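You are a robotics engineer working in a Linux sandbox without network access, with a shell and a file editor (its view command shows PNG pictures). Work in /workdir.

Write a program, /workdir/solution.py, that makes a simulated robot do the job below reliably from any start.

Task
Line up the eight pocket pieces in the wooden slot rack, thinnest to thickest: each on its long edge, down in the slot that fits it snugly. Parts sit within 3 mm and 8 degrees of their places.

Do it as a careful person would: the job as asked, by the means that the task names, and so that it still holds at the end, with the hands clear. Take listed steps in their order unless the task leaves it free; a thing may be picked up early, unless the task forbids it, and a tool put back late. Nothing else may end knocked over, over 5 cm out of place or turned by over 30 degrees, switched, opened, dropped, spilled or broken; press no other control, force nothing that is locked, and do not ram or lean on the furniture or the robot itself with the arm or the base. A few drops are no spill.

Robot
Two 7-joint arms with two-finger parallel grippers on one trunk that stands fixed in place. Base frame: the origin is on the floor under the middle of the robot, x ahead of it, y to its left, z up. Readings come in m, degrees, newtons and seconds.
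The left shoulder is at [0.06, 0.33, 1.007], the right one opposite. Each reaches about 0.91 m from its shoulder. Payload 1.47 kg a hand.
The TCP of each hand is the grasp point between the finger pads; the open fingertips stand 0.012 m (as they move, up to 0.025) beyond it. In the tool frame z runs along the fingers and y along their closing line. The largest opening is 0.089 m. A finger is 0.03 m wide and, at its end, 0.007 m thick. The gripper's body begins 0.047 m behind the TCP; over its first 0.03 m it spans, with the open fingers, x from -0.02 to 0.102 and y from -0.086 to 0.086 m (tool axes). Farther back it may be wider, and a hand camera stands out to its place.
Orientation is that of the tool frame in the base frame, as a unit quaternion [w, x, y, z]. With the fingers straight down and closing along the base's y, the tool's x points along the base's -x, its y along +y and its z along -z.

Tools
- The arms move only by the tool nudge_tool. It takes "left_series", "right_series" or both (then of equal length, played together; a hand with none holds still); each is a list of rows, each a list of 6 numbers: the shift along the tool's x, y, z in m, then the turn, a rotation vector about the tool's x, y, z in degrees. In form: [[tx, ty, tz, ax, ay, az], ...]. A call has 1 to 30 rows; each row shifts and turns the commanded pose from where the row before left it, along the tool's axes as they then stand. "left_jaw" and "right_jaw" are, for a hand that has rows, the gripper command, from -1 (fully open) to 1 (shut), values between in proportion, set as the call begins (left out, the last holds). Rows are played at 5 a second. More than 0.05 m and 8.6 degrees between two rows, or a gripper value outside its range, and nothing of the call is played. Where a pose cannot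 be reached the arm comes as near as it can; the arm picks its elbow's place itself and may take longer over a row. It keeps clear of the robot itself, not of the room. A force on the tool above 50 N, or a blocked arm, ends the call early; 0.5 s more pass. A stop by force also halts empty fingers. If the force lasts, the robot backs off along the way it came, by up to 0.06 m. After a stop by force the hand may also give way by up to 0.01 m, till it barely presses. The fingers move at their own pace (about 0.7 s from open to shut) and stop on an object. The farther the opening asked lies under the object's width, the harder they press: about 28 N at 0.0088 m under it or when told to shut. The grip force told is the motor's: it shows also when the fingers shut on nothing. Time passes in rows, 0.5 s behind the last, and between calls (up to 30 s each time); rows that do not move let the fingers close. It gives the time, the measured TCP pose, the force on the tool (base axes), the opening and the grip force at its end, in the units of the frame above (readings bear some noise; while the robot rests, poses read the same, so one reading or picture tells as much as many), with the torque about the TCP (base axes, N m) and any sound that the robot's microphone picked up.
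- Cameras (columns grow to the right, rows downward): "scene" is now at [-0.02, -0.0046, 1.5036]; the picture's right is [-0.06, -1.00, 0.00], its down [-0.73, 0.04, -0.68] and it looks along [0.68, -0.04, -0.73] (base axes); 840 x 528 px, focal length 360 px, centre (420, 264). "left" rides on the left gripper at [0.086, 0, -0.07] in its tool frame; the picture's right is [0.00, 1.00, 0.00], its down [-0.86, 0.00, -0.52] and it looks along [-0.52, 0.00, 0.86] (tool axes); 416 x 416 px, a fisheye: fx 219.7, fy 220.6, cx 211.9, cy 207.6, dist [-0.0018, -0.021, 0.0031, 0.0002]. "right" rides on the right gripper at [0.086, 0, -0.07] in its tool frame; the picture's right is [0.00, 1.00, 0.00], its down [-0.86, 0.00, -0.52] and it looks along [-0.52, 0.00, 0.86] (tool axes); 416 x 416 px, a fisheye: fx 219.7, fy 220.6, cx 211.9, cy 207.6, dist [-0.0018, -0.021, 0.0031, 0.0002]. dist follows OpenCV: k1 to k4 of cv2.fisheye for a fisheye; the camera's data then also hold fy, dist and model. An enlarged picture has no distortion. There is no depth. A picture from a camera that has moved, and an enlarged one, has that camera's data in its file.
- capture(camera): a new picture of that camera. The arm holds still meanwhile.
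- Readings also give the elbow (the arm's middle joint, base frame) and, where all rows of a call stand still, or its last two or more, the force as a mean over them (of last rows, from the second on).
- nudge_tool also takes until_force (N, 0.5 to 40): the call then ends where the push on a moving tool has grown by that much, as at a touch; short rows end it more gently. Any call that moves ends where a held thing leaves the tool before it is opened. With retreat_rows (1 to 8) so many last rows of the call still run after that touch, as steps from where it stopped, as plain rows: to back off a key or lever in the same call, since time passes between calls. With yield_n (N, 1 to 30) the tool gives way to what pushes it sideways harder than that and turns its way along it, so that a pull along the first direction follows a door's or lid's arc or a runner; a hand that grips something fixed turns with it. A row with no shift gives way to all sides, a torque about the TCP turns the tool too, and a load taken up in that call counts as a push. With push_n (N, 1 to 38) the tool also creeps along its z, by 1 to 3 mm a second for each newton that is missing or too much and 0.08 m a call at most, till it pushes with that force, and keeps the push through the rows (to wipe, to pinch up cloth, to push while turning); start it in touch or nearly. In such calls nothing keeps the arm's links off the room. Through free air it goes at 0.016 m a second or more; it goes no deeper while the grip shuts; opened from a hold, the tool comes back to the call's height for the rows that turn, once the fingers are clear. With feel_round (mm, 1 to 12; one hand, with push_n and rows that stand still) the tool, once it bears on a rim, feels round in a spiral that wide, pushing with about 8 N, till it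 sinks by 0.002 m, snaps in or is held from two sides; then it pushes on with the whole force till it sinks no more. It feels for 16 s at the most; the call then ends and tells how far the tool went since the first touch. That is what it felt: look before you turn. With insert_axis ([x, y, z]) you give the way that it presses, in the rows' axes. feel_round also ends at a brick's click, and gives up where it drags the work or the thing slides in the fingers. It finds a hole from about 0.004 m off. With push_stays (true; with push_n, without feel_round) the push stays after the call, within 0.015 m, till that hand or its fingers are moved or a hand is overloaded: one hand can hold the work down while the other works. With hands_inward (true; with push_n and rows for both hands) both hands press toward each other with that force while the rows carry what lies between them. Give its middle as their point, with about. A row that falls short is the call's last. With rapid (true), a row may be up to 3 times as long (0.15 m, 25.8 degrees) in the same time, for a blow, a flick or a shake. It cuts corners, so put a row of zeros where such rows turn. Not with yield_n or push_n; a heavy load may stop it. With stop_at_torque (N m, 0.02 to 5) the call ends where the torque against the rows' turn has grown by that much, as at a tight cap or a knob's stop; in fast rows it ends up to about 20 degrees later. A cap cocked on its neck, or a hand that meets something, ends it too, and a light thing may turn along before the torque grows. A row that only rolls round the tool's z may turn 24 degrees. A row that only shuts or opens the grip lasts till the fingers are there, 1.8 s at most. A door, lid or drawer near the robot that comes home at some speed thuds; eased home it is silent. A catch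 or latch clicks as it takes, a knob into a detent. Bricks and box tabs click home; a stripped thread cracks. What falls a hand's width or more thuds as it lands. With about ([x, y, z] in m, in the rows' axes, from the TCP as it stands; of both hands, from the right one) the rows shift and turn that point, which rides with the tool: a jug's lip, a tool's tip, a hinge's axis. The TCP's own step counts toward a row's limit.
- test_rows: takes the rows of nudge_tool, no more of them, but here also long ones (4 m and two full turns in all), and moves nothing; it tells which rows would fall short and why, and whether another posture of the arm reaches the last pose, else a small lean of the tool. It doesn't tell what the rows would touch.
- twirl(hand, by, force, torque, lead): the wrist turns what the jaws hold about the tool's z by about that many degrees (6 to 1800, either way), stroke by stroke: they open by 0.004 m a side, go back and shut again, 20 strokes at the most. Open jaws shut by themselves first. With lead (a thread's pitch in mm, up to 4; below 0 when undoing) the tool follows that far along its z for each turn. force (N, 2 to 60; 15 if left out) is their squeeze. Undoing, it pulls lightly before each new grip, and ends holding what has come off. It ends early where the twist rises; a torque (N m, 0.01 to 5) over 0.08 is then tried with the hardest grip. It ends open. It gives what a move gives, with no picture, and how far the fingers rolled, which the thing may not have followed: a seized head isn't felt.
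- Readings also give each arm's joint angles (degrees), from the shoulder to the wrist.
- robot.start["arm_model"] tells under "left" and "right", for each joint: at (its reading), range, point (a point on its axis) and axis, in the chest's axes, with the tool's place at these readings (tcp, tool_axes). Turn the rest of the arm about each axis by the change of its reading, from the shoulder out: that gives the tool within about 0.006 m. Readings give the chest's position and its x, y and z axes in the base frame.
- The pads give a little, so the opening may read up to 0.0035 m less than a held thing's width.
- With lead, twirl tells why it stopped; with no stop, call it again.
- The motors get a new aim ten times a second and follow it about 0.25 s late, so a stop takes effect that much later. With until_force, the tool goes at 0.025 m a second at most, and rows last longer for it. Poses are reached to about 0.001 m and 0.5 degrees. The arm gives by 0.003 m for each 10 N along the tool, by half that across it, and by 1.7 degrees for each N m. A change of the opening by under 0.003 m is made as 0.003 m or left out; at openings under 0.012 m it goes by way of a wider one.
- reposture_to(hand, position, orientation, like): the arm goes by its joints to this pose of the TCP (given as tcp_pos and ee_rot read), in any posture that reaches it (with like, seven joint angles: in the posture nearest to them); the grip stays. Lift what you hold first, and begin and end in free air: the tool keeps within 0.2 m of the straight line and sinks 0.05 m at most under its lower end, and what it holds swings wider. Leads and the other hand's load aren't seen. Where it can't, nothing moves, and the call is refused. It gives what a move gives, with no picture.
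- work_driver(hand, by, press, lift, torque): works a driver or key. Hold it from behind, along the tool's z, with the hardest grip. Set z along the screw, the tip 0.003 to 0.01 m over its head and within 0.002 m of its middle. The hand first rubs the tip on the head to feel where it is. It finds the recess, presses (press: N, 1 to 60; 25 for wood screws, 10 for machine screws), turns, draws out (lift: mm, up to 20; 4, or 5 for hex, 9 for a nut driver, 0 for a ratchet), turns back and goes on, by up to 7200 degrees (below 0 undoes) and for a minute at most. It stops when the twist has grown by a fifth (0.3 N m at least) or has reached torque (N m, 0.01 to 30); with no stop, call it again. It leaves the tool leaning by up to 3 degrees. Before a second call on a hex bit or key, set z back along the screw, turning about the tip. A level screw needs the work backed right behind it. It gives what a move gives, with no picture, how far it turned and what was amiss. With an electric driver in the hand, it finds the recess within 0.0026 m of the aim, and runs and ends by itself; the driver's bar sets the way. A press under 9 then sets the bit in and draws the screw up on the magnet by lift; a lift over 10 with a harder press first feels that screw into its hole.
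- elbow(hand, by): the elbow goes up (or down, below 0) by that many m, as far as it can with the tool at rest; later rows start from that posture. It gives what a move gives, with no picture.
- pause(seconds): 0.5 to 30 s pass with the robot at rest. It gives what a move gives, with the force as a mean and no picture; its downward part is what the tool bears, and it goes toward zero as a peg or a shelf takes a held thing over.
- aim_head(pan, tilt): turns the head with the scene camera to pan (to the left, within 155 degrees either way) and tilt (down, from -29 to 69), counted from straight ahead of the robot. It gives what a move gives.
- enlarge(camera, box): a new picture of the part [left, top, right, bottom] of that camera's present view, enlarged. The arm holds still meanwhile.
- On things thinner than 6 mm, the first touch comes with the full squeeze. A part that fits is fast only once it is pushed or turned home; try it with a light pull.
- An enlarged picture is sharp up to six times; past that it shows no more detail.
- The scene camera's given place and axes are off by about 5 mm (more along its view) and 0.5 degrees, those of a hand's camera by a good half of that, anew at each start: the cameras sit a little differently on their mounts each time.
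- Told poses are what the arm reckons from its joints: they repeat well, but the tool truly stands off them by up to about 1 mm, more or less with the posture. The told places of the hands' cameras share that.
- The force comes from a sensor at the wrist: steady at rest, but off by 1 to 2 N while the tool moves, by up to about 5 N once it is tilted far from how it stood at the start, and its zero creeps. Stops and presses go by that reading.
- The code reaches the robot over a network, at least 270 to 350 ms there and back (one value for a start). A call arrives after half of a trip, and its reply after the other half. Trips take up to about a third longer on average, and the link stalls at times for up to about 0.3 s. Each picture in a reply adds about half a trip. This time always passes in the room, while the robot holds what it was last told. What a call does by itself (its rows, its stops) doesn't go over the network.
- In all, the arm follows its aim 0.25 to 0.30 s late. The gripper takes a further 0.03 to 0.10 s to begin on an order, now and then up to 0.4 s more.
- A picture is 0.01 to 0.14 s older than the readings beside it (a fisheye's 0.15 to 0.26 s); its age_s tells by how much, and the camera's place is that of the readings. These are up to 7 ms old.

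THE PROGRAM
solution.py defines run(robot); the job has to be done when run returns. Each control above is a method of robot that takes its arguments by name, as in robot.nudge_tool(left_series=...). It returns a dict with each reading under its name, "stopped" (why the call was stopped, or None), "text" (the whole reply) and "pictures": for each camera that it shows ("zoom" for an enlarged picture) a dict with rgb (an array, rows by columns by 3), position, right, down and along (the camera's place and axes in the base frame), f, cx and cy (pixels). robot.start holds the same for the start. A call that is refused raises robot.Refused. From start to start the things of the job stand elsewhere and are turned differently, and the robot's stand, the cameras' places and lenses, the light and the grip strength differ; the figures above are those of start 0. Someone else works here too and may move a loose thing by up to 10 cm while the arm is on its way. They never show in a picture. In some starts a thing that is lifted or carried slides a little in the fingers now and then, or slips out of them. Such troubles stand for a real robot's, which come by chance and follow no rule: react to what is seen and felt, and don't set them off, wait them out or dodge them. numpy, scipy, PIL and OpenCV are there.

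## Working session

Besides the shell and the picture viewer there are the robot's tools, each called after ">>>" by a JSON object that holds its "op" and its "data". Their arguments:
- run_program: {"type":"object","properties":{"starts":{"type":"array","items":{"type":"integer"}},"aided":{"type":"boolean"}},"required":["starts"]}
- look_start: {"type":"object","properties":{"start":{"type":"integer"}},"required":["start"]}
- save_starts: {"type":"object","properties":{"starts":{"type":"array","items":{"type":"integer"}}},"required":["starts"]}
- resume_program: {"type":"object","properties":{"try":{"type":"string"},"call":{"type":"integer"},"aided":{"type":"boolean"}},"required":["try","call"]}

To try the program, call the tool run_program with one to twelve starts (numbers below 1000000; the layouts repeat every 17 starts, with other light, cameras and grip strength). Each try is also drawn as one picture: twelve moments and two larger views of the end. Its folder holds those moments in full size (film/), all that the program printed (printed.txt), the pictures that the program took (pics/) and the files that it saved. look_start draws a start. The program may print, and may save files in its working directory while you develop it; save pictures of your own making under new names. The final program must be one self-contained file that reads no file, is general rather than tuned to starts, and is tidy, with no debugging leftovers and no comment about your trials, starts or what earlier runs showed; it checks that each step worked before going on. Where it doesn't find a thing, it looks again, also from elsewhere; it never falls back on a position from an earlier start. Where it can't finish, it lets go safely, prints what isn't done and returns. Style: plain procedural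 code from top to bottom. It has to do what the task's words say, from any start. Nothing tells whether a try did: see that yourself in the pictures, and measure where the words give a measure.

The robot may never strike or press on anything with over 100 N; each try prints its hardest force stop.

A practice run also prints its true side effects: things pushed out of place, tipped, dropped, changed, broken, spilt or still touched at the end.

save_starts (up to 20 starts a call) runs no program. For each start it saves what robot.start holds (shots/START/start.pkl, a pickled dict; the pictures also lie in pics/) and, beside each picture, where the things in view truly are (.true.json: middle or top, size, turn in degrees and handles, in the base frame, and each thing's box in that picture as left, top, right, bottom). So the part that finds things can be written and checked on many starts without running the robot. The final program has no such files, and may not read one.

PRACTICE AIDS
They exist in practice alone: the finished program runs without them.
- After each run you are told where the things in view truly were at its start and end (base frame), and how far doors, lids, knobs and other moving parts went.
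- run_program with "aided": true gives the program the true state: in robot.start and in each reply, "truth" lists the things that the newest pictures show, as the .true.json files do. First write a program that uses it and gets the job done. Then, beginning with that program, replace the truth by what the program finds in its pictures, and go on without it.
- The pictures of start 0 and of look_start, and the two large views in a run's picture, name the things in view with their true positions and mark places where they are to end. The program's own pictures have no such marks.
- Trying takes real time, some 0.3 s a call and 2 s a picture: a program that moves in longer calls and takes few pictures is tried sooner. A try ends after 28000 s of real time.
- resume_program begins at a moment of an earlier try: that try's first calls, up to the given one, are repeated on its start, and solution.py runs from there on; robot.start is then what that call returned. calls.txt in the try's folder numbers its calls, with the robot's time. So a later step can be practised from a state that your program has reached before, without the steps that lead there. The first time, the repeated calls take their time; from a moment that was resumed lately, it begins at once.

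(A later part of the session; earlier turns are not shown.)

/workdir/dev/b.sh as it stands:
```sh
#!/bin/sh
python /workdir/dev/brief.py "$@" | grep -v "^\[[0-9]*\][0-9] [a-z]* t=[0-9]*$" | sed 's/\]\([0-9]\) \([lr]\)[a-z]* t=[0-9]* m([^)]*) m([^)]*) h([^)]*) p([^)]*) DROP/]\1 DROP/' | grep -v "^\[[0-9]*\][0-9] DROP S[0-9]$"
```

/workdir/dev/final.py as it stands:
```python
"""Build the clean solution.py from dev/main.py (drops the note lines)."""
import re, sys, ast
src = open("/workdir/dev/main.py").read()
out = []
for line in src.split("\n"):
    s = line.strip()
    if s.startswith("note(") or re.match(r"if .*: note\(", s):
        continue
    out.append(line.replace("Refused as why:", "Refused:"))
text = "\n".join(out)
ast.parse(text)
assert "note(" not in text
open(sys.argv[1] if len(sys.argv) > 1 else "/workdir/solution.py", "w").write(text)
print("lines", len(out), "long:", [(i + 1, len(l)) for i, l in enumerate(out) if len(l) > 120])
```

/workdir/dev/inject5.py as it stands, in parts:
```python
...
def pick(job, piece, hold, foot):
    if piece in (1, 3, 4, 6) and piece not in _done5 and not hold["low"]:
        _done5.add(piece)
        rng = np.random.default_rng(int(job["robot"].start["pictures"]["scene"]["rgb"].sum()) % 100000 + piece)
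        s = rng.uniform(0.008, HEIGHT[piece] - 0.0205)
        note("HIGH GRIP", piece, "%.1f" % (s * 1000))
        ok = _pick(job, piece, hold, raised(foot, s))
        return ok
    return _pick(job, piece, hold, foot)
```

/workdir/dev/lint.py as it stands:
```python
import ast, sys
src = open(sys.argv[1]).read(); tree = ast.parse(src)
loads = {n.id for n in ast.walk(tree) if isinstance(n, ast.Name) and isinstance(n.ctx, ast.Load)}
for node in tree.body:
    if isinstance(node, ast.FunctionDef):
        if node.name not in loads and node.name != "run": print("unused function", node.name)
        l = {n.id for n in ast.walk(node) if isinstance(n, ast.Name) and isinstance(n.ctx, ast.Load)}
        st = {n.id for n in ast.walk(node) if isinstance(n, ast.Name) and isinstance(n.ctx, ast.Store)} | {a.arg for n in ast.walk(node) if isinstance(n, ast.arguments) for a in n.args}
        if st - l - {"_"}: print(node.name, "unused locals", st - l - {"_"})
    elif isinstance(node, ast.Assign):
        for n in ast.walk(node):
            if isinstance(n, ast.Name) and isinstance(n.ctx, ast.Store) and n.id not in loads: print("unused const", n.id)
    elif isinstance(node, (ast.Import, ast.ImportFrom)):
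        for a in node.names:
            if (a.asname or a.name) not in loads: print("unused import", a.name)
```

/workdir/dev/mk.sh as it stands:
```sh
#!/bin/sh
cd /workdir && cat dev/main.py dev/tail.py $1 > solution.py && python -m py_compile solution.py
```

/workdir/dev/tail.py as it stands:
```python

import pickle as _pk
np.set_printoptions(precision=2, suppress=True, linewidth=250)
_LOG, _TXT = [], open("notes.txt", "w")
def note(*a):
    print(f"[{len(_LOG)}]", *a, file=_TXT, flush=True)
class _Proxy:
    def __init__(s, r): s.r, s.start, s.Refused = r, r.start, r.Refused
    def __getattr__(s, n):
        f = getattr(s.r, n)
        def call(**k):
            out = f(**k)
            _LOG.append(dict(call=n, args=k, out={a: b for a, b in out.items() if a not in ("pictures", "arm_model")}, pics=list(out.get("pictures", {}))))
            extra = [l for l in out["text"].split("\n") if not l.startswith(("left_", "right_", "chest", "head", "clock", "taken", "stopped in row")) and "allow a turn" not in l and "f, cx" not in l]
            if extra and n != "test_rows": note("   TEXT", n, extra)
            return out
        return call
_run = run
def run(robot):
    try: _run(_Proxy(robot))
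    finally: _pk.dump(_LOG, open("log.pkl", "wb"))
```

```bash
cd /workdir; for s in 173 168 169 175 172 166; do echo "== $s"; grep -h "HIGH GRIP\|SAG\|  down\|FEEL\|set down\|spot\|SURVEY\|left the tool" runs/038_start$s/notes.txt | awk '/HIGH GRIP/{p=1} p' | grep -v TEXT | cut -c1-70 | sed 's/^\[[0-9]*\] *//; s/\[[-0-9., ]*, [-0-9.]*\]$//; s/stopped in row.*//' | tr '\n' '|' | sed 's/HIGH GRIP/\nHG/g' | cut -c1-420; echo; done
```

```text
== 173

HG 4 8.2|down [-0.41 -0.48  8.2 ] |down [ 0.5  -0.63  8.2 ] |FEEL [-3.18 -1.04  8.4 ] None|down [-3.19 -0.94  8.6 ] |NOT ARRIVED left [-0.07  0.18 -0.44] [-0.12  0.35 -0.25] stopp|SURVEY False seated [7] {0: ([508, -230, 781], 'up'), 1: ([602, 4|
HG 3 9.1|down [0.28 0.4  9.24] |down [0.68 0.32 9.24] |FEEL [-1.47 -0.6   9.04] None|down [-1.67 -0.61  9.24] |SAG 3 9.2 |down [ 0.86 -0.28 -0.1 ] |
HG 1 9.0|down [ 0.88 -0.06 10.45] |down [ 0.78 -0.06 10.45] |FEEL [-4.71 -0.54 10.85] None|down [-4.6  -0.64 10.95] |SAG 1 10.3 |down [ 0.38 -0.5  -0.  ] |down [ 0.26 -0.09  0.11] |down [-0.1   0.87 12.09] |down [ 0.55 -0.4   0.19] |down [-0.55 -0.31  4.09] |
HG 6 11.9|down [ 1.62 -0.49 23.  ] |SAG 6 11.6 |down [ 0.94  0.49 11.6 ] |down [ 0.54  0.38 11.6 ] |FEEL [ 1.63 -1.78  0.7 ] |SURVEY False seated [7, 4, 3, 1, 0, 2, 5, 6] {}|

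== 168

HG 6 11.9|down [ 0.55  0.3  12.12] |down [ 0.24  0.12 12.02] |FEEL [-0.77 -1.41 12.02] None|down [-0.87 -1.41 12.22] |SAG 6 12.3 |down [ 0.79 -0.12 -0.01] |
HG 4 10.8|down [ 0.73 -0.21 11.31] |down [ 0.72 -0.31 11.11] |FEEL [ 2.6  -0.75 11.41] |SAG 4 11.5 |down [ 0.88 -0.1   0.19] |
HG 3 8.3|down [ 0.73 -0.22  8.41] |down [ 0.43 -0.1   8.41] |FEEL [-2.7   0.92  8.41] |spot -0.21473981368149753 [700. 320. 768.] -29.999999999999996|set down [696.1 322.9 796.2] |set down [696.1 322.6 796.2] |SURVEY False seated [2, 5, 6, 4, 3] {0: ([640, -328, 781], 'up')|down [ 0.53 -0.53  1.92] |
HG 1 8.6|down [-0.08  0.27 19.56] |down [0.52 0.25 9.16] |FEEL [-2.14  0.85  9.56] |SAG 1 7.2 |down [ 0.51 -0.14  0.09] |spot 0.03920207600762035 [650. -70. 760.] 0.0|set down [650.9 -69.6 800.8] |set down [651.  -69.4 800.8] |SURVEY False seated [2, 5, 6, 4, 3, 7, 1] {0: ([650, -70, 773], |down [ 0.54 -0.08 -1.1 ] |SURVEY False seated [2, 5, 6, 4, 3, 7, 1, 0] {}|

== 169

HG 1 8.8|down [ 0.64 -0.2  11.59] |down [ 0.36 -0.69 11.09] |FEEL [-0.58 -2.48  8.27] None|down [ 0.01 -2.03 10.58] |SAG 1 10.5 |down [-0.28 -0.75  0.25] |
HG 3 9.2|down [ 0.84 -0.21 10.51] |down [ 0.7  -0.87 10.2 ] |FEEL [-2.81  0.25 10.31] |SAG 3 10.1 |down [ 0.06 -0.02 -0.14] |
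HG 4 9.3|NOT ARRIVED left [ -8.86 265.54   1.47] [  5.34   0.   -13.87]|SURVEY False seated [1, 3] {0: ([662, -382, 781], 'up'), 2: ([74|down [0.89 0.09 9.75] |down [ 0.1  -0.43  9.55] |FEEL [ 0.59 -0.71  8.45] |down [ 1.05 -0.25  0.43] |
HG 6 9.8|down [ 0.8   0.26 11.19] |down [ 0.76  0.04 11.09] |FEEL [-2.05 -1.45 10.98] None|down [-1.92 -1.52 11.18] |SAG 6 10.9 |down [ 0.4  -0.3   0.06] |down [ 0.45 -0.02  5.13] |down [-0.38  0.07  2.21] |down [ 0.09 -0.05  3.28] |SURVEY False seated [1, 3, 4, 7, 6, 5, 2, 0] {}|

== 175

HG 4 11.2|down [ 0.89 -0.06 12.41] |down [ 0.92 -0.35 12.41] |FEEL [-3.05  0.15 13.21] |SAG 4 12.3 |down [ 0.38 -0.24  0.14] |
HG 3 8.4|down [ 0.17  0.07 11.96] |down [ 0.61 -0.39 11.96] |FEEL [-3.82 -2.33 12.43] None|down [-2.66 -1.82 12.64] |SAG 3 13.0 |down [ 0.52 -0.72  0.13] |
HG 1 8.9|down [-1.07 -0.09  9.36] |down [ 0.26 -0.36  9.46] |FEEL [-2.49 -2.04  9.14] None|down [-2.17 -1.21  9.45] |SAG 1 9.1 |down [ 1.05 -0.53 -0.07] |down [ 0.64 -0.33  1.07] |down [ 0.88 -0.21  1.64] |
HG 6 10.9|NOT ARRIVED right [-0.36 -0.1   0.34] [0.16 0.1  0.03] stoppe|SURVEY False seated [7, 4, 3, 1, 2, 5] {0: ([638, -290, 781], 'u|down [ 0.52 -0.13  0.96] |spot 0.9478830843629815 [ 660. -210.  768.] -29.99999999999999|set down [ 660.4 -210.   806.7] |set down [ 660.4 -210.   806.7] |SURVEY False seated [7, 4, 3, 1, 2, 5, 6] {0: ([660, -210, 781],|down [ 0.41 -0.05  1.26] |SURVEY False seated [7, 4, 3, 1, 2, 5

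== 172

HG 1 9.1|down [ 1.   -0.58  9.85] |down [ 0.63 -0.45  9.85] |FEEL [-2.27  0.05  9.55] None|down [-2.24  0.14  9.65] |SAG 1 9.8 |down [ 0.35  0.06 -0.  ] |
HG 3 9.2|down [-0.23 -0.26  9.58] |down [-0.14 -0.61  9.68] |FEEL [ 1.17 -2.01  9.78] |SAG 3 9.4 |down [-0.19 -0.67  0.  ] |
HG 4 8.5|NOT ARRIVED left [  5.2  284.9   -0.44] [ 0.24 -0.08 16.3 ] st|SURVEY False seated [1, 3] {0: ([510, -374, 781], 'up'), 2: ([590|down [ 0.21 -0.16  2.61] |down [ 0.49 -0.67  1.21] |
HG 6 8.1|down [ 0.41 -0.69  7.84] |down [ 1.14 -0.42  7.84] |FEEL [-1.96 -4.21  8.24] None|down [-1.93 -4.12  8.34] |down [ 0.87 -0.91  5.9 ] |down [-0.54 -0.58  0.62] |down [ 1.21  0.51 11.13] |down [ 0.86  0.42 11.13] |FEEL [ 0.94 -1.51 -0.57] |SURVEY False seated [1, 3, 4, 7, 6, 5, 2, 0] {}|

== 166

HG 4 12.3|down [ 0.07 -0.31 13.47] |down [-0.11 -0.44 13.47] |FEEL [-3.11 -0.19 13.67] |SAG 4 13.2 |down [-0.22 -0.18 -0.  ] |
HG 3 8.0|down [ 1.1  -0.3   8.09] |down [ 0.68 -0.78  8.09] |FEEL [-3.   -0.14  8.19] |
HG 1 8.1|down [ 0.22 -0.18  9.24] |down [ 0.65 -0.3   9.24] |FEEL [-3.84 -2.44  9.14] None|down [-3.86 -2.34  9.14] |SAG 1 8.8 |down [ 0.02 -0.9  -0.1 ] |down [0.15 0.07 3.41] |down [ 0.34 -0.06  0.5 ] |down [-0.1  -0.22 -0.01] |
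HG 6 11.1|down [ 0.75 -0.08 11.29] |down [ 0.75 -0.08 11.29] |FEEL [ 0.77  0.43 10.99] None|down [ 0.59  0.3  11.09] |SAG 6 11.2 |down [ 0.73 -0.27  0.1 ] |SURVEY False seated [7, 4, 3, 1, 0, 2, 5, 6] {}|
```

```bash
cd /workdir; cp dev/main.py dev/main_v10.py; sh dev/mk.sh
```

```text
(no output)
```

>>> {"op": "run_program", "data": {"starts": [177,178,179,180,181,182,183,184,185,186,187,188]}}

```text
start 177: the program ran to its end; ended at 366 s after 192 calls; force stops 0; side effects: none; picture: runs/039_start177/film.png
truly, at the start (base frame, m): slot rack middle [0.584, -0.007, 0.778], turned 107.0 degrees; bottle opener middle [0.559, -0.411, 0.781], turned -87.0 degrees; key finder middle [0.668, 0.31, 0.783], turned -94.0 degrees; keyring light middle [0.657, -0.329, 0.781], turned 77.0 degrees; pocket loupe middle [0.581, 0.217, 0.783], turned -78.0 degrees; pocket compass middle [0.578, 0.307, 0.784], turned 96.0 degrees; pill case middle [0.649, -0.419, 0.782], turned -104.0 degrees; pocket tape measure middle [0.568, -0.321, 0.785], turned -92.0 degrees; pocket level middle [0.671, 0.22, 0.781], turned -92.0 degrees
truly, at the end (base frame, m): slot rack middle [0.584, -0.007, 0.778], turned 107.0 degrees; bottle opener middle [0.617, -0.143, 0.791], turned -74.0 degrees; key finder middle [0.606, -0.113, 0.794], turned -73.0 degrees; keyring light middle [0.598, -0.078, 0.793], turned 106.0 degrees; pocket loupe middle [0.586, -0.044, 0.795], turned -73.0 degrees; pocket compass middle [0.575, -0.006, 0.797], turned 107.0 degrees; pill case middle [0.564, 0.034, 0.796], turned -73.0 degrees; pocket tape measure middle [0.552, 0.075, 0.799], turned -73.0 degrees; pocket level middle [0.537, 0.118, 0.797], turned -73.0 degrees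; line-up parts board middle [0.608, -0.37, 0.764], turned -95.0 degrees; capsule cap middle [0.77, -0.497, 0.802], turned -90.0 degrees
truly, parts that move: lifting lever turns from 0 (shut) to 38 (open) degrees: -0 at the start, -0 to -0 on the way, -0 at the end; tare key slides from 0 (shut) to 2 (open) mm: -0 at the start, -0 to -0 on the way, -0 at the end; scale power key slides from 0 (shut) to 2 (open) mm: -0 at the start, -0 to -0 on the way, -0 at the end; carabiner gate turns from 0 (shut) to 32 (open) degrees: -0 at the start, -0 to -0 on the way, -0 at the end; gauge plunger slides from 0 (shut) to 30 (open) mm: -0 at the start, -0 to -0 on the way, -0 at the end
All eight pieces stand in their slots.

start 178: the program ran to its end; ended at 535 s after 255 calls; force stops 0; side effects: none; picture: runs/039_start178/film.png
truly, at the start (base frame, m): slot rack middle [0.651, -0.044, 0.775], turned -63.0 degrees; bottle opener middle [0.607, -0.42, 0.781], turned -81.0 degrees; key finder middle [0.711, 0.309, 0.783], turned -103.0 degrees; keyring light middle [0.694, -0.327, 0.781], turned 83.0 degrees; pocket loupe middle [0.611, 0.23, 0.783], turned -87.0 degrees; pocket compass middle [0.621, 0.32, 0.784], turned 87.0 degrees; pill case middle [0.697, -0.417, 0.782], turned -98.0 degrees; pocket tape measure middle [0.605, -0.33, 0.785], turned -86.0 degrees; pocket level middle [0.7, 0.22, 0.781], turned -101.0 degrees; line-up parts board middle [0.661, 0.27, 0.764], turned -97.0 degrees
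truly, at the end (base frame, m): slot rack middle [0.651, -0.044, 0.775], turned -63.0 degrees; bottle opener middle [0.594, 0.084, 0.791], turned -63.0 degrees; key finder middle [0.609, 0.055, 0.793], turned -62.0 degrees; keyring light middle [0.625, 0.025, 0.791], turned 117.0 degrees; pocket loupe middle [0.641, -0.009, 0.793], turned -63.0 degrees; pocket compass middle [0.66, -0.044, 0.794], turned 117.0 degrees; pill case middle [0.68, -0.08, 0.792], turned -63.0 degrees; pocket tape measure middle [0.699, -0.118, 0.795], turned 117.0 degrees; pocket level middle [0.72, -0.157, 0.791], turned -62.0 degrees; line-up parts board middle [0.651, -0.374, 0.764], turned -89.0 degrees
truly, parts that move: lifting lever turns from 0 (shut) to 38 (open) degrees: -0 at the start, -0 to -0 on the way, -0 at the end; carabiner gate turns from 0 (shut) to 32 (open) degrees: -0 at the start, -0 to -0 on the way, -0 at the end; tare key slides from 0 (shut) to 2 (open) mm: -0 at the start, -0 to -0 on the way, -0 at the end; caliper slider slides from 0 (shut) to 150 (open) mm: -0 at the start, -0 to -0 on the way, -0 at the end; orange pen thumb slider slides from 0 (shut) to 8 (open) mm: 0 at the start, 0 to 0 on the way, 0 at the end
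All eight pieces stand in their slots.

start 179: the program ran to its end; ended at 466 s after 224 calls; force stops 0; side effects: none; picture: runs/039_start179/film.png
truly, at the start (base frame, m): slot rack middle [0.58, -0.032, 0.778], turned -103.0 degrees; bottle opener middle [0.549, -0.391, 0.781], turned -81.0 degrees; key finder middle [0.643, 0.286, 0.783], turned -95.0 degrees; keyring light middle [0.637, -0.3, 0.781], turned 83.0 degrees; pocket loupe middle [0.555, 0.194, 0.783], turned -79.0 degrees; pocket compass middle [0.553, 0.284, 0.784], turned 95.0 degrees; pill case middle [0.639, -0.39, 0.782], turned -98.0 degrees; pocket tape measure middle [0.547, -0.301, 0.785], turned -86.0 degrees; pocket level middle [0.645, 0.196, 0.781], turned -93.0 degrees; line-up parts board middle [0.599, 0.24, 0.764], turned -89.0 degrees
truly, at the end (base frame, m): slot rack middle [0.58, -0.032, 0.778], turned -103.0 degrees; bottle opener middle [0.617, 0.103, 0.796], turned -103.0 degrees; key finder middle [0.61, 0.07, 0.798], turned -102.0 degrees; keyring light middle [0.604, 0.036, 0.796], turned 77.0 degrees; pocket loupe middle [0.596, 0.0, 0.796], turned -103.0 degrees; pocket compass middle [0.587, -0.038, 0.797], turned 77.0 degrees; pill case middle [0.579, -0.078, 0.795], turned -103.0 degrees; pocket tape measure middle [0.569, -0.12, 0.796], turned -103.0 degrees; pocket level middle [0.558, -0.164, 0.792], turned -103.0 degrees; line-up parts board middle [0.593, -0.345, 0.764], turned -89.0 degrees; capsule cap middle [0.77, -0.497, 0.802], turned -90.0 degrees
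truly, parts that move: carabiner gate turns from 0 (shut) to 32 (open) degrees: -0 at the start, -0 to -0 on the way, -0 at the end; lifting lever turns from 0 (shut) to 38 (open) degrees: -0 at the start, -0 to -0 on the way, -0 at the end; tare key slides from 0 (shut) to 2 (open) mm: -0 at the start, -0 to -0 on the way, -0 at the end; scale power key slides from 0 (shut) to 2 (open) mm: -0 at the start, -0 to -0 on the way, -0 at the end; fob light button slides from 0 (shut) to 2 (open) mm: -0 at the start, -0 to -0 on the way, -0 at the end
All eight pieces stand in their slots.

start 180: the program ran to its end; ended at 372 s after 188 calls; force stops 0; side effects: none; picture: runs/039_start180/film.png
truly, at the start (base frame, m): slot rack middle [0.567, -0.061, 0.775], turned -78.0 degrees; bottle opener middle [0.517, -0.423, 0.781], turned -71.0 degrees; key finder middle [0.618, 0.324, 0.783], turned -97.0 degrees; keyring light middle [0.589, -0.318, 0.781], turned 93.0 degrees; pocket loupe middle [0.526, 0.235, 0.783], turned -81.0 degrees; pocket compass middle [0.528, 0.325, 0.784], turned 93.0 degrees; pill case middle [0.606, -0.406, 0.782], turned -88.0 degrees; pocket tape measure middle [0.501, -0.334, 0.785], turned -76.0 degrees; pocket level middle [0.616, 0.234, 0.781], turned -95.0 degrees; line-up parts board middle [0.572, 0.279, 0.764], turned -91.0 degrees
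truly, at the end (base frame, m): slot rack middle [0.567, -0.061, 0.775], turned -78.0 degrees; bottle opener middle [0.547, 0.078, 0.791], turned -78.0 degrees; key finder middle [0.552, 0.045, 0.793], turned -78.0 degrees; keyring light middle [0.56, 0.012, 0.791], turned 102.0 degrees; pocket loupe middle [0.567, -0.025, 0.793], turned -78.0 degrees; pocket compass middle [0.576, -0.063, 0.794], turned 102.0 degrees; pill case middle [0.585, -0.103, 0.792], turned -78.0 degrees; pocket tape measure middle [0.594, -0.145, 0.795], turned -78.0 degrees; pocket level middle [0.602, -0.189, 0.791], turned -78.0 degrees; line-up parts board middle [0.553, -0.37, 0.764], turned -79.0 degrees; capsule cap middle [0.72, -0.497, 0.802], turned -90.0 degrees; pill capsule middle [0.72, -0.497, 0.782], turned -90.0 degrees; yellow fob light middle [0.717, -0.539, 0.768], turned -29.0 degrees; fob light button middle [0.726, -0.544, 0.773], slid to -0.0 (shut 0.0, open 0.002); digital caliper middle [0.732, 0.591, 0.763], turned -88.0 degrees; caliper slider middle [0.739, 0.665, 0.767], slid to -0.0 (shut 0.0, open 0.15)
truly, parts that move: caliper slider slides from 0 (shut) to 150 (open) mm: -0 at the start, -0 to -0 on the way, -0 at the end; fob light button slides from 0 (shut) to 2 (open) mm: -0 at the start, -0 to -0 on the way, -0 at the end; carabiner gate turns from 0 (shut) to 32 (open) degrees: -0 at the start, -0 to -0 on the way, -0 at the end; lifting lever turns from 0 (shut) to 38 (open) degrees: -0 at the start, -0 to -0 on the way, -0 at the end; tare key slides from 0 (shut) to 2 (open) mm: -0 at the start, -0 to -0 on the way, -0 at the end; scale power key slides from 0 (shut) to 2 (open) mm: -0 at the start, -0 to -0 on the way, -0 at the end; orange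 pen thumb slider slides from 0 (shut) to 8 (open) mm: 0 at the start, 0 to 0 on the way, 0 at the end
All eight pieces stand in their slots.

start 181: the program ran to its end; ended at 370 s after 190 calls; force stops 0; side effects: none; picture: runs/039_start181/film.png
truly, at the start (base frame, m): slot rack middle [0.591, -0.063, 0.775], turned 94.0 degrees; bottle opener middle [0.561, -0.407, 0.781], turned -76.0 degrees; key finder middle [0.659, 0.329, 0.783], turned -92.0 degrees; keyring light middle [0.641, -0.308, 0.781], turned 88.0 degrees; pocket loupe middle [0.575, 0.234, 0.783], turned -76.0 degrees; pocket compass middle [0.569, 0.324, 0.784], turned 98.0 degrees; pill case middle [0.651, -0.398, 0.782], turned -93.0 degrees; pocket tape measure middle [0.552, -0.318, 0.785], turned -81.0 degrees; pocket level middle [0.665, 0.24, 0.781], turned -90.0 degrees; line-up parts board middle [0.617, 0.282, 0.764], turned -86.0 degrees; line-up parts board middle [0.601, -0.358, 0.764], turned -84.0 degrees
truly, at the end (base frame, m): slot rack middle [0.591, -0.063, 0.775], turned 94.0 degrees; bottle opener middle [0.593, -0.203, 0.791], turned -86.0 degrees; key finder middle [0.59, -0.17, 0.793], turned -86.0 degrees; keyring light middle [0.588, -0.135, 0.791], turned 94.0 degrees; pocket loupe middle [0.586, -0.099, 0.793], turned -86.0 degrees; pocket compass middle [0.583, -0.06, 0.794], turned 94.0 degrees; pill case middle [0.581, -0.018, 0.792], turned -86.0 degrees; pocket tape measure middle [0.578, 0.025, 0.795], turned -86.0 degrees; pocket level middle [0.575, 0.069, 0.791], turned -86.0 degrees; line-up parts board middle [0.601, -0.358, 0.764], turned -84.0 degrees; capsule cap middle [0.77, -0.497, 0.802], turned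 -90.0 degrees
truly, parts that move: carabiner gate turns from 0 (shut) to 32 (open) degrees: -0 at the start, -0 to -0 on the way, -0 at the end; lifting lever turns from 0 (shut) to 38 (open) degrees: -0 at the start, -0 to -0 on the way, -0 at the end; scale power key slides from 0 (shut) to 2 (open) mm: -0 at the start, -0 to -0 on the way, -0 at the end; tare key slides from 0 (shut) to 2 (open) mm: -0 at the start, -0 to -0 on the way, -0 at the end
All eight pieces stand in their slots.

start 182: the program ran to its end; ended at 427 s after 211 calls; force stops 0; side effects: none; picture: runs/039_start182/film.png
truly, at the start (base frame, m): slot rack middle [0.609, 0.01, 0.775], turned -86.0 degrees; bottle opener middle [0.548, -0.333, 0.781], turned -82.0 degrees; key finder middle [0.643, 0.377, 0.783], turned -99.0 degrees; keyring light middle [0.637, -0.242, 0.781], turned 82.0 degrees; pocket loupe middle [0.549, 0.292, 0.783], turned -83.0 degrees; pocket compass middle [0.553, 0.382, 0.784], turned 91.0 degrees; pill case middle [0.638, -0.332, 0.782], turned -99.0 degrees; pocket tape measure middle [0.547, -0.243, 0.785], turned -87.0 degrees; pocket level middle [0.639, 0.287, 0.781], turned -97.0 degrees; line-up parts board middle [0.593, -0.287, 0.764], turned -90.0 degrees
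truly, at the end (base frame, m): slot rack middle [0.609, 0.01, 0.775], turned -86.0 degrees; bottle opener middle [0.607, 0.151, 0.791], turned -86.0 degrees; key finder middle [0.611, 0.117, 0.793], turned -86.0 degrees; keyring light middle [0.613, 0.083, 0.791], turned 94.0 degrees; pocket loupe middle [0.616, 0.045, 0.793], turned -86.0 degrees; pocket compass middle [0.617, 0.006, 0.794], turned 94.0 degrees; pill case middle [0.621, -0.034, 0.792], turned -86.0 degrees; pocket tape measure middle [0.624, -0.077, 0.795], turned -86.0 degrees; pocket level middle [0.627, -0.122, 0.791], turned -86.0 degrees; line-up parts board middle [0.596, 0.335, 0.764], turned -93.0 degrees; line-up parts board middle [0.593, -0.287, 0.764], turned -90.0 degrees
truly, parts that move: carabiner gate turns from 0 (shut) to 32 (open) degrees: -0 at the start, -0 to -0 on the way, -0 at the end; lifting lever turns from 0 (shut) to 38 (open) degrees: -0 at the start, -0 to -0 on the way, -0 at the end; tare key slides from 0 (shut) to 2 (open) mm: -0 at the start, -0 to -0 on the way, -0 at the end; scale power key slides from 0 (shut) to 2 (open) mm: -0 at the start, -0 to -0 on the way, -0 at the end
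All eight pieces stand in their slots.

start 183: the program ran to its end; ended at 399 s after 202 calls; force stops 0; side effects: none; picture: runs/039_start183/film.png
truly, at the start (base frame, m): slot rack middle [0.727, -0.048, 0.775], turned -100.0 degrees; bottle opener middle [0.657, -0.42, 0.781], turned -75.0 degrees; key finder middle [0.74, 0.306, 0.783], turned -100.0 degrees; keyring light middle [0.736, -0.32, 0.781], turned 89.0 degrees; pocket loupe middle [0.643, 0.223, 0.783], turned -84.0 degrees; pocket compass middle [0.65, 0.312, 0.784], turned 90.0 degrees; pill case middle [0.746, -0.41, 0.782], turned -92.0 degrees; pocket tape measure middle [0.646, -0.331, 0.785], turned -80.0 degrees; pocket level middle [0.733, 0.216, 0.781], turned -98.0 degrees
truly, at the end (base frame, m): slot rack middle [0.727, -0.048, 0.775], turned -100.0 degrees; bottle opener middle [0.761, 0.089, 0.791], turned -101.0 degrees; key finder middle [0.755, 0.056, 0.793], turned -100.0 degrees; keyring light middle [0.749, 0.022, 0.791], turned 80.0 degrees; pocket loupe middle [0.742, -0.015, 0.793], turned -100.0 degrees; pocket compass middle [0.735, -0.054, 0.794], turned 80.0 degrees; pill case middle [0.728, -0.093, 0.792], turned -101.0 degrees; pocket tape measure middle [0.72, -0.136, 0.795], turned -100.0 degrees; pocket level middle [0.711, -0.18, 0.791], turned -101.0 degrees
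truly, parts that move: carabiner gate turns from 0 (shut) to 32 (open) degrees: -0 at the start, -0 to -0 on the way, -0 at the end; orange pen thumb slider slides from 0 (shut) to 8 (open) mm: 0 at the start, 0 to 0 on the way, 0 at the end; lifting lever turns from 0 (shut) to 38 (open) degrees: -0 at the start, -0 to -0 on the way, -0 at the end; tare key slides from 0 (shut) to 2 (open) mm: -0 at the start, -0 to -0 on the way, -0 at the end; scale power key slides from 0 (shut) to 2 (open) mm: -0 at the start, -0 to -0 on the way, -0 at the end
All eight pieces stand in their slots.

start 184: the program ran to its end; ended at 391 s after 197 calls; force stops 0; side effects: none; picture: runs/039_start184/film.png
truly, at the start (base frame, m): slot rack middle [0.623, 0.092, 0.775], turned -93.0 degrees; bottle opener middle [0.576, -0.29, 0.781], turned -80.0 degrees; key finder middle [0.655, 0.465, 0.783], turned -102.0 degrees; keyring light middle [0.662, -0.196, 0.781], turned 84.0 degrees; pocket loupe middle [0.556, 0.384, 0.783], turned -86.0 degrees; pocket compass middle [0.565, 0.474, 0.784], turned 88.0 degrees; pill case middle [0.666, -0.286, 0.782], turned -97.0 degrees; pocket tape measure middle [0.573, -0.2, 0.785], turned -85.0 degrees; pocket level middle [0.646, 0.375, 0.781], turned -100.0 degrees; line-up parts board middle [0.606, 0.424, 0.764], turned -96.0 degrees; line-up parts board middle [0.619, -0.243, 0.764], turned -88.0 degrees
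truly, at the end (base frame, m): slot rack middle [0.623, 0.092, 0.775], turned -93.0 degrees; bottle opener middle [0.639, 0.231, 0.791], turned -93.0 degrees; key finder middle [0.637, 0.198, 0.793], turned -93.0 degrees; keyring light middle [0.636, 0.163, 0.791], turned 87.0 degrees; pocket loupe middle [0.633, 0.126, 0.793], turned -93.0 degrees; pocket compass middle [0.632, 0.087, 0.794], turned 87.0 degrees; pill case middle [0.63, 0.046, 0.792], turned -93.0 degrees; pocket tape measure middle [0.627, 0.004, 0.795], turned -93.0 degrees; pocket level middle [0.625, -0.042, 0.791], turned -93.0 degrees; line-up parts board middle [0.606, 0.424, 0.764], turned -96.0 degrees
truly, parts that move: carabiner gate turns from 0 (shut) to 32 (open) degrees: -0 at the start, -0 to -0 on the way, -0 at the end; lifting lever turns from 0 (shut) to 38 (open) degrees: -0 at the start, -0 to -0 on the way, -0 at the end; tare key slides from 0 (shut) to 2 (open) mm: -0 at the start, -0 to -0 on the way, -0 at the end; scale power key slides from 0 (shut) to 2 (open) mm: -0 at the start, -0 to -0 on the way, -0 at the end; orange pen thumb slider slides from 0 (shut) to 8 (open) mm: 0 at the start, 0 to 0 on the way, 0 at the end
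All eight pieces stand in their slots.

start 185: the program ran to its end; ended at 433 s after 217 calls; force stops 0; side effects: none; picture: runs/039_start185/film.png
truly, at the start (base frame, m): slot rack middle [0.739, 0.041, 0.775], turned -86.0 degrees; bottle opener middle [0.638, -0.327, 0.781], turned -81.0 degrees; key finder middle [0.744, 0.402, 0.783], turned -86.0 degrees; keyring light middle [0.726, -0.236, 0.781], turned 83.0 degrees; pocket loupe middle [0.671, 0.297, 0.783], turned -70.0 degrees; pocket compass middle [0.655, 0.386, 0.784], turned 104.0 degrees; pill case middle [0.728, -0.326, 0.782], turned -98.0 degrees; pocket tape measure middle [0.636, -0.237, 0.785], turned -86.0 degrees; pocket level middle [0.76, 0.313, 0.781], turned -84.0 degrees
truly, at the end (base frame, m): slot rack middle [0.739, 0.041, 0.775], turned -86.0 degrees; bottle opener middle [0.736, 0.181, 0.791], turned -86.0 degrees; key finder middle [0.74, 0.149, 0.793], turned -86.0 degrees; keyring light middle [0.742, 0.114, 0.791], turned 94.0 degrees; pocket loupe middle [0.745, 0.077, 0.793], turned -86.0 degrees; pocket compass middle [0.747, 0.039, 0.794], turned 94.0 degrees; pill case middle [0.751, -0.002, 0.792], turned -86.0 degrees; pocket tape measure middle [0.753, -0.045, 0.795], turned -86.0 degrees; pocket level middle [0.757, -0.091, 0.791], turned -86.0 degrees
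truly, parts that move: carabiner gate turns from 0 (shut) to 32 (open) degrees: -0 at the start, -0 to -0 on the way, -0 at the end; lifting lever turns from 0 (shut) to 38 (open) degrees: -0 at the start, -0 to -0 on the way, -0 at the end; gauge plunger slides from 0 (shut) to 30 (open) mm: -0 at the start, -0 to -0 on the way, -0 at the end; tare key slides from 0 (shut) to 2 (open) mm: -0 at the start, -0 to -0 on the way, -0 at the end; scale power key slides from 0 (shut) to 2 (open) mm: -0 at the start, -0 to -0 on the way, -0 at the end; orange pen thumb slider slides from 0 (shut) to 8 (open) mm: 0 at the start, 0 to 0 on the way, 0 at the end
All eight pieces stand in their slots.

start 186: the program ran to its end; ended at 465 s after 226 calls; force stops 0; side effects: none; picture: runs/039_start186/film.png
truly, at the start (base frame, m): slot rack middle [0.694, -0.071, 0.778], turned 74.0 degrees; bottle opener middle [0.662, -0.385, 0.781], turned -81.0 degrees; key finder middle [0.735, 0.357, 0.783], turned -93.0 degrees; keyring light middle [0.75, -0.293, 0.781], turned 83.0 degrees; pocket loupe middle [0.651, 0.262, 0.783], turned -77.0 degrees; pocket compass middle [0.646, 0.352, 0.784], turned 97.0 degrees; pill case middle [0.752, -0.383, 0.782], turned -98.0 degrees; pocket tape measure middle [0.66, -0.295, 0.785], turned -86.0 degrees; pocket level middle [0.741, 0.267, 0.781], turned -91.0 degrees
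truly, at the end (base frame, m): slot rack middle [0.694, -0.071, 0.778], turned 75.0 degrees; bottle opener middle [0.648, -0.203, 0.796], turned -105.0 degrees; key finder middle [0.658, -0.172, 0.798], turned -105.0 degrees; keyring light middle [0.667, -0.137, 0.796], turned 75.0 degrees; pocket loupe middle [0.678, -0.103, 0.796], turned -105.0 degrees; pocket compass middle [0.688, -0.065, 0.797], turned 75.0 degrees; pill case middle [0.699, -0.025, 0.795], turned -105.0 degrees; pocket tape measure middle [0.711, 0.016, 0.796], turned -106.0 degrees; pocket level middle [0.722, 0.059, 0.792], turned -105.0 degrees
truly, parts that move: carabiner gate turns from 0 (shut) to 32 (open) degrees: -0 at the start, -0 to -0 on the way, -0 at the end; orange pen thumb slider slides from 0 (shut) to 8 (open) mm: 0 at the start, 0 to 0 on the way, 0 at the end; tare key slides from 0 (shut) to 2 (open) mm: -0 at the start, -0 to -0 on the way, -0 at the end; caliper slider slides from 0 (shut) to 150 (open) mm: -0 at the start, -0 to -0 on the way, -0 at the end; lifting lever turns from 0 (shut) to 38 (open) degrees: -0 at the start, -0 to -0 on the way, -0 at the end; gauge plunger slides from 0 (shut) to 30 (open) mm: -0 at the start, -0 to -0 on the way, -0 at the end; fob light button slides from 0 (shut) to 2 (open) mm: -0 at the start, -0 to -0 on the way, -0 at the end
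All eight pieces stand in their slots.

start 187: the program ran to its end; ended at 369 s after 189 calls; force stops 0; side effects: none; picture: runs/039_start187/film.png
truly, at the start (base frame, m): slot rack middle [0.663, 0.053, 0.778], turned -81.0 degrees; bottle opener middle [0.646, -0.308, 0.781], turned -83.0 degrees; key finder middle [0.749, 0.365, 0.783], turned -94.0 degrees; keyring light middle [0.738, -0.221, 0.781], turned 81.0 degrees; pocket loupe middle [0.661, 0.272, 0.783], turned -78.0 degrees; pocket compass middle [0.659, 0.362, 0.784], turned 96.0 degrees; pill case middle [0.736, -0.311, 0.782], turned -100.0 degrees; pocket tape measure middle [0.648, -0.218, 0.785], turned -88.0 degrees; pocket level middle [0.751, 0.275, 0.781], turned -92.0 degrees; line-up parts board middle [0.705, 0.319, 0.764], turned -88.0 degrees
truly, at the end (base frame, m): slot rack middle [0.663, 0.053, 0.778], turned -81.0 degrees; bottle opener middle [0.651, 0.192, 0.796], turned -81.0 degrees; key finder middle [0.655, 0.159, 0.798], turned -81.0 degrees; keyring light middle [0.661, 0.125, 0.796], turned 99.0 degrees; pocket loupe middle [0.666, 0.088, 0.797], turned -81.0 degrees; pocket compass middle [0.671, 0.049, 0.797], turned 99.0 degrees; pill case middle [0.678, 0.009, 0.795], turned -81.0 degrees; pocket tape measure middle [0.686, -0.033, 0.796], turned -81.0 degrees; pocket level middle [0.692, -0.078, 0.792], turned -81.0 degrees
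truly, parts that move: carabiner gate turns from 0 (shut) to 32 (open) degrees: -0 at the start, -0 to -0 on the way, -0 at the end; lifting lever turns from 0 (shut) to 38 (open) degrees: -0 at the start, -0 to -0 on the way, -0 at the end; tare key slides from 0 (shut) to 2 (open) mm: -0 at the start, -0 to -0 on the way, -0 at the end; scale power key slides from 0 (shut) to 2 (open) mm: -0 at the start, -0 to -0 on the way, -0 at the end
All eight pieces stand in their slots.

start 188: the program ran to its end; ended at 370 s after 192 calls; force stops 0; side effects: none; picture: runs/039_start188/film.png
truly, at the start (base frame, m): slot rack middle [0.542, -0.04, 0.778], turned 77.0 degrees; bottle opener middle [0.498, -0.354, 0.781], turned -81.0 degrees; key finder middle [0.603, 0.317, 0.783], turned -107.0 degrees; keyring light middle [0.585, -0.262, 0.781], turned 83.0 degrees; pocket loupe middle [0.497, 0.246, 0.783], turned -91.0 degrees; pocket compass middle [0.515, 0.334, 0.784], turned 83.0 degrees; pill case middle [0.588, -0.352, 0.782], turned -98.0 degrees; pocket tape measure middle [0.495, -0.264, 0.785], turned -86.0 degrees; pocket level middle [0.586, 0.229, 0.781], turned -105.0 degrees; line-up parts board middle [0.55, 0.282, 0.764], turned -101.0 degrees; line-up parts board middle [0.541, -0.308, 0.764], turned -89.0 degrees
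truly, at the end (base frame, m): slot rack middle [0.542, -0.04, 0.778], turned 77.0 degrees; bottle opener middle [0.504, -0.174, 0.796], turned -103.0 degrees; key finder middle [0.51, -0.142, 0.798], turned -103.0 degrees; keyring light middle [0.517, -0.107, 0.796], turned 77.0 degrees; pocket loupe middle [0.527, -0.072, 0.796], turned -103.0 degrees; pocket compass middle [0.536, -0.034, 0.797], turned 77.0 degrees; pill case middle [0.544, 0.007, 0.795], turned -103.0 degrees; pocket tape measure middle [0.555, 0.048, 0.796], turned -103.0 degrees; pocket level middle [0.566, 0.092, 0.792], turned -103.0 degrees; line-up parts board middle [0.542, -0.308, 0.764], turned -89.0 degrees; capsule cap middle [0.72, -0.447, 0.802], turned -90.0 degrees; yellow fob light middle [0.717, -0.489, 0.768], turned -29.0 degrees; fob light button middle [0.726, -0.494, 0.773], slid to -0.0 (shut 0.0, open 0.002); pill capsule middle [0.72, -0.447, 0.782], turned -90.0 degrees; digital caliper middle [0.732, 0.641, 0.763], turned -88.0 degrees; line-up parts board middle [0.55, 0.282, 0.764], turned -101.0 degrees
truly, parts that move: caliper slider slides from 0 (shut) to 150 (open) mm: -0 at the start, -0 to -0 on the way, -0 at the end; fob light button slides from 0 (shut) to 2 (open) mm: -0 at the start, -0 to -0 on the way, -0 at the end; carabiner gate turns from 0 (shut) to 32 (open) degrees: -0 at the start, -0 to -0 on the way, -0 at the end; orange pen thumb slider slides from 0 (shut) to 8 (open) mm: 0 at the start, 0 to 0 on the way, 0 at the end; tare key slides from 0 (shut) to 2 (open) mm: -0 at the start, -0 to -0 on the way, -0 at the end; lifting lever turns from 0 (shut) to 38 (open) degrees: -0 at the start, -0 to -0 on the way, -0 at the end
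All eight pieces stand in their slots.
```

```bash
cd /workdir; for s in 178 179 182 183 185 186; do sh dev/b.sh 039_start$s | cut -c1-240 | grep -v "^S1\|^== "; echo; done
```

```text
[147]6 right t=290 m(1.00,0.76 605,-328,785 u5) m(0.47,-0.00 590,-314,785 u92) m(0.49,-0.01 583,-309,785 u92) S6
[158]7 left t=304 m(0.89,0.50 700,220,782 u169) m(0.86,0.50 700,221,782 u169) h(1.83 l0 w22 -11) p(T -0.7 22.0) spot -0.0 [690. 100. 760.] 29.9 S6
[200]6 right t=411 m(0.88,0.82 613,-428,785 u167) m(1.00,0.94 613,-427,778 f167) h(-0.04 l0 w58 77) p(T -3.1 58.0) pass 0.058 0.02 [-1.1, spot 0.8 [670. 120. 760.] 29.9 S7
[227]6 right t=470 m(0.87,0.94 669,121,777 u30) m(0.94,0.99 669,121,777 u30) h(0.47 l20 w20 30) p(T -1.5 20.0) d[ 0.79 -0.5 -0.83] S8

[80]1 left t=168 m(1.00,0.92 641,287,783 u175) m(1.00,0.92 642,287,783 u175) h(-0.26 l0 w10 -5) p(T 0.0 10.0) NA left [19.43 70.92 0.55]LEFT S3
[95]1 left t=192 m(1.00,0.90 620,207,783 u173) m(1.00,0.91 620,207,783 u172) h(-0.17 l0 w10 -8) p(T -0.5 10.0) NA left [0.05 0.09 0.55]LEFT S3
[195]1 left t=412 m(1.00,0.90 619,207,783 u172) m(1.00,0.93 620,207,783 u172) h(1.53 l0 w10 -8) p(T 0.1 10.0) d[ 0.68 -0.26 3.21] S8

[103]0 right t=211 m(0.89,0.72 548,-333,781 u9) m(0.97,0.77 548,-332,781 u8) h(-0.09 l20 w8 8) p(T -0.7 8.0) NA right [ -22.16 -388.53 0.14]LEFT S4
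[186]6 right t=384 m(1.00,0.75 548,-243,785 u3) m(0.96,0.88 548,-243,785 u3) h(-0.23 l0 w20 3) p(T -0.7 20.0) d[0.37 0.1 2.65] S8

[176]6 right t=352 m(1.00,0.77 647,-331,785 u9) m(1.00,0.98 647,-331,785 u9) h(-0.18 l10 w20 9) p(T -1.0 20.0) d[ 0.02 -0.49 -0.65] S8

[173]0 right t=337 m(0.86,0.77 638,-327,781 u9) m(0.96,0.77 639,-327,781 u9) h(1.72 l0 w8 9) p(T -0.2 8.1) spot -0.0 [ 650. -110. 760.] 0.0 S7
[191]0 left t=373 m(0.79,0.67 649,-110,773 u0) m(0.89,0.74 648,-111,773 u0) h(0.31 l20 w8 0) p(T -0.6 8.1) d[ 0.87 -0.47 0.17] S8

[81]7 left t=172 m(0.88,0.50 740,266,782 u-1) m(0.97,0.50 740,267,782 u-1) h(-0.16 l10 w22 -1) p(T 1.1 21.8) NA left [ 8.67 35.21 0.42]LEFT S3
[142]5 right t=304 m(0.91,0.60 751,-382,782 u172) m(0.82,0.35 713,-353,782 u167) m(0.95,0.45 697,-342,782 u166) m(0.92,0.65 697,-342,782 u165) h(-0.07 l20 w18 -15) p(T 0.3 17.9) NA right [-0.93 -0.27 -0.58]LEFT S5
[201]0 right t=422 m(0.91,0.75 661,-383,781 u9) m(0.94,0.78 661,-384,781 u9) h(-0.34 l0 w8 9) p(T -0.8 8.2) d[ 0.53 -0.37 2.53] S8
```

```bash
cd /workdir; python dev/final.py; python dev/lint.py solution.py; grep -n "note\|print\|open(\|pickle\|truth\|trial" solution.py; python -m py_compile solution.py; cp solution.py dev/clean_v10.py; md5sum solution.py; grep -n "#" solution.py | grep -v "^[0-9]*:# ---"
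```

```text
lines 1282 long: []
1270:            print("A move was refused:", reason)
1281:    print("Not in its slot: " + ", ".join(missing) if missing else "All eight pieces stand in their slots.")
042381127f1b3244cb16414e9f216342  solution.py
15:# The pieces, thinnest first. A piece's x runs along it, its y through it, and its z up when it stands.
28:# The rack's place is on its top, on the line through the slots' middles; its x runs from thin to thick.
36:# The robot.
451:    # The fit begins at the shift that best puts the outline between the dark fingers and what lies behind them.
636:    # The lower part of a shiny piece mirrors the ground, so its colour counts less.
686:    # Where no piece is to be expected there are other things, so only a very clear outline counts.
762:    # A piece that no longer shows in its slot counts as loose again.
771:    # Loose pieces are looked for on the boards and where something has changed; from above, also round about.
806:    # A large shift may mean that the rack has just been moved, so it has to show twice.
1248:        # The cameras and their corrections.
1252:        # Where things are, where a hand last met each piece, and the places where one is to be expected.
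1254:        # For each piece: the attempts, the holds that failed, where it was not, and wrong guesses at how it lies.
1261:    # Each round begins with a survey. After rounds that gained nothing, it is made from elsewhere.
```

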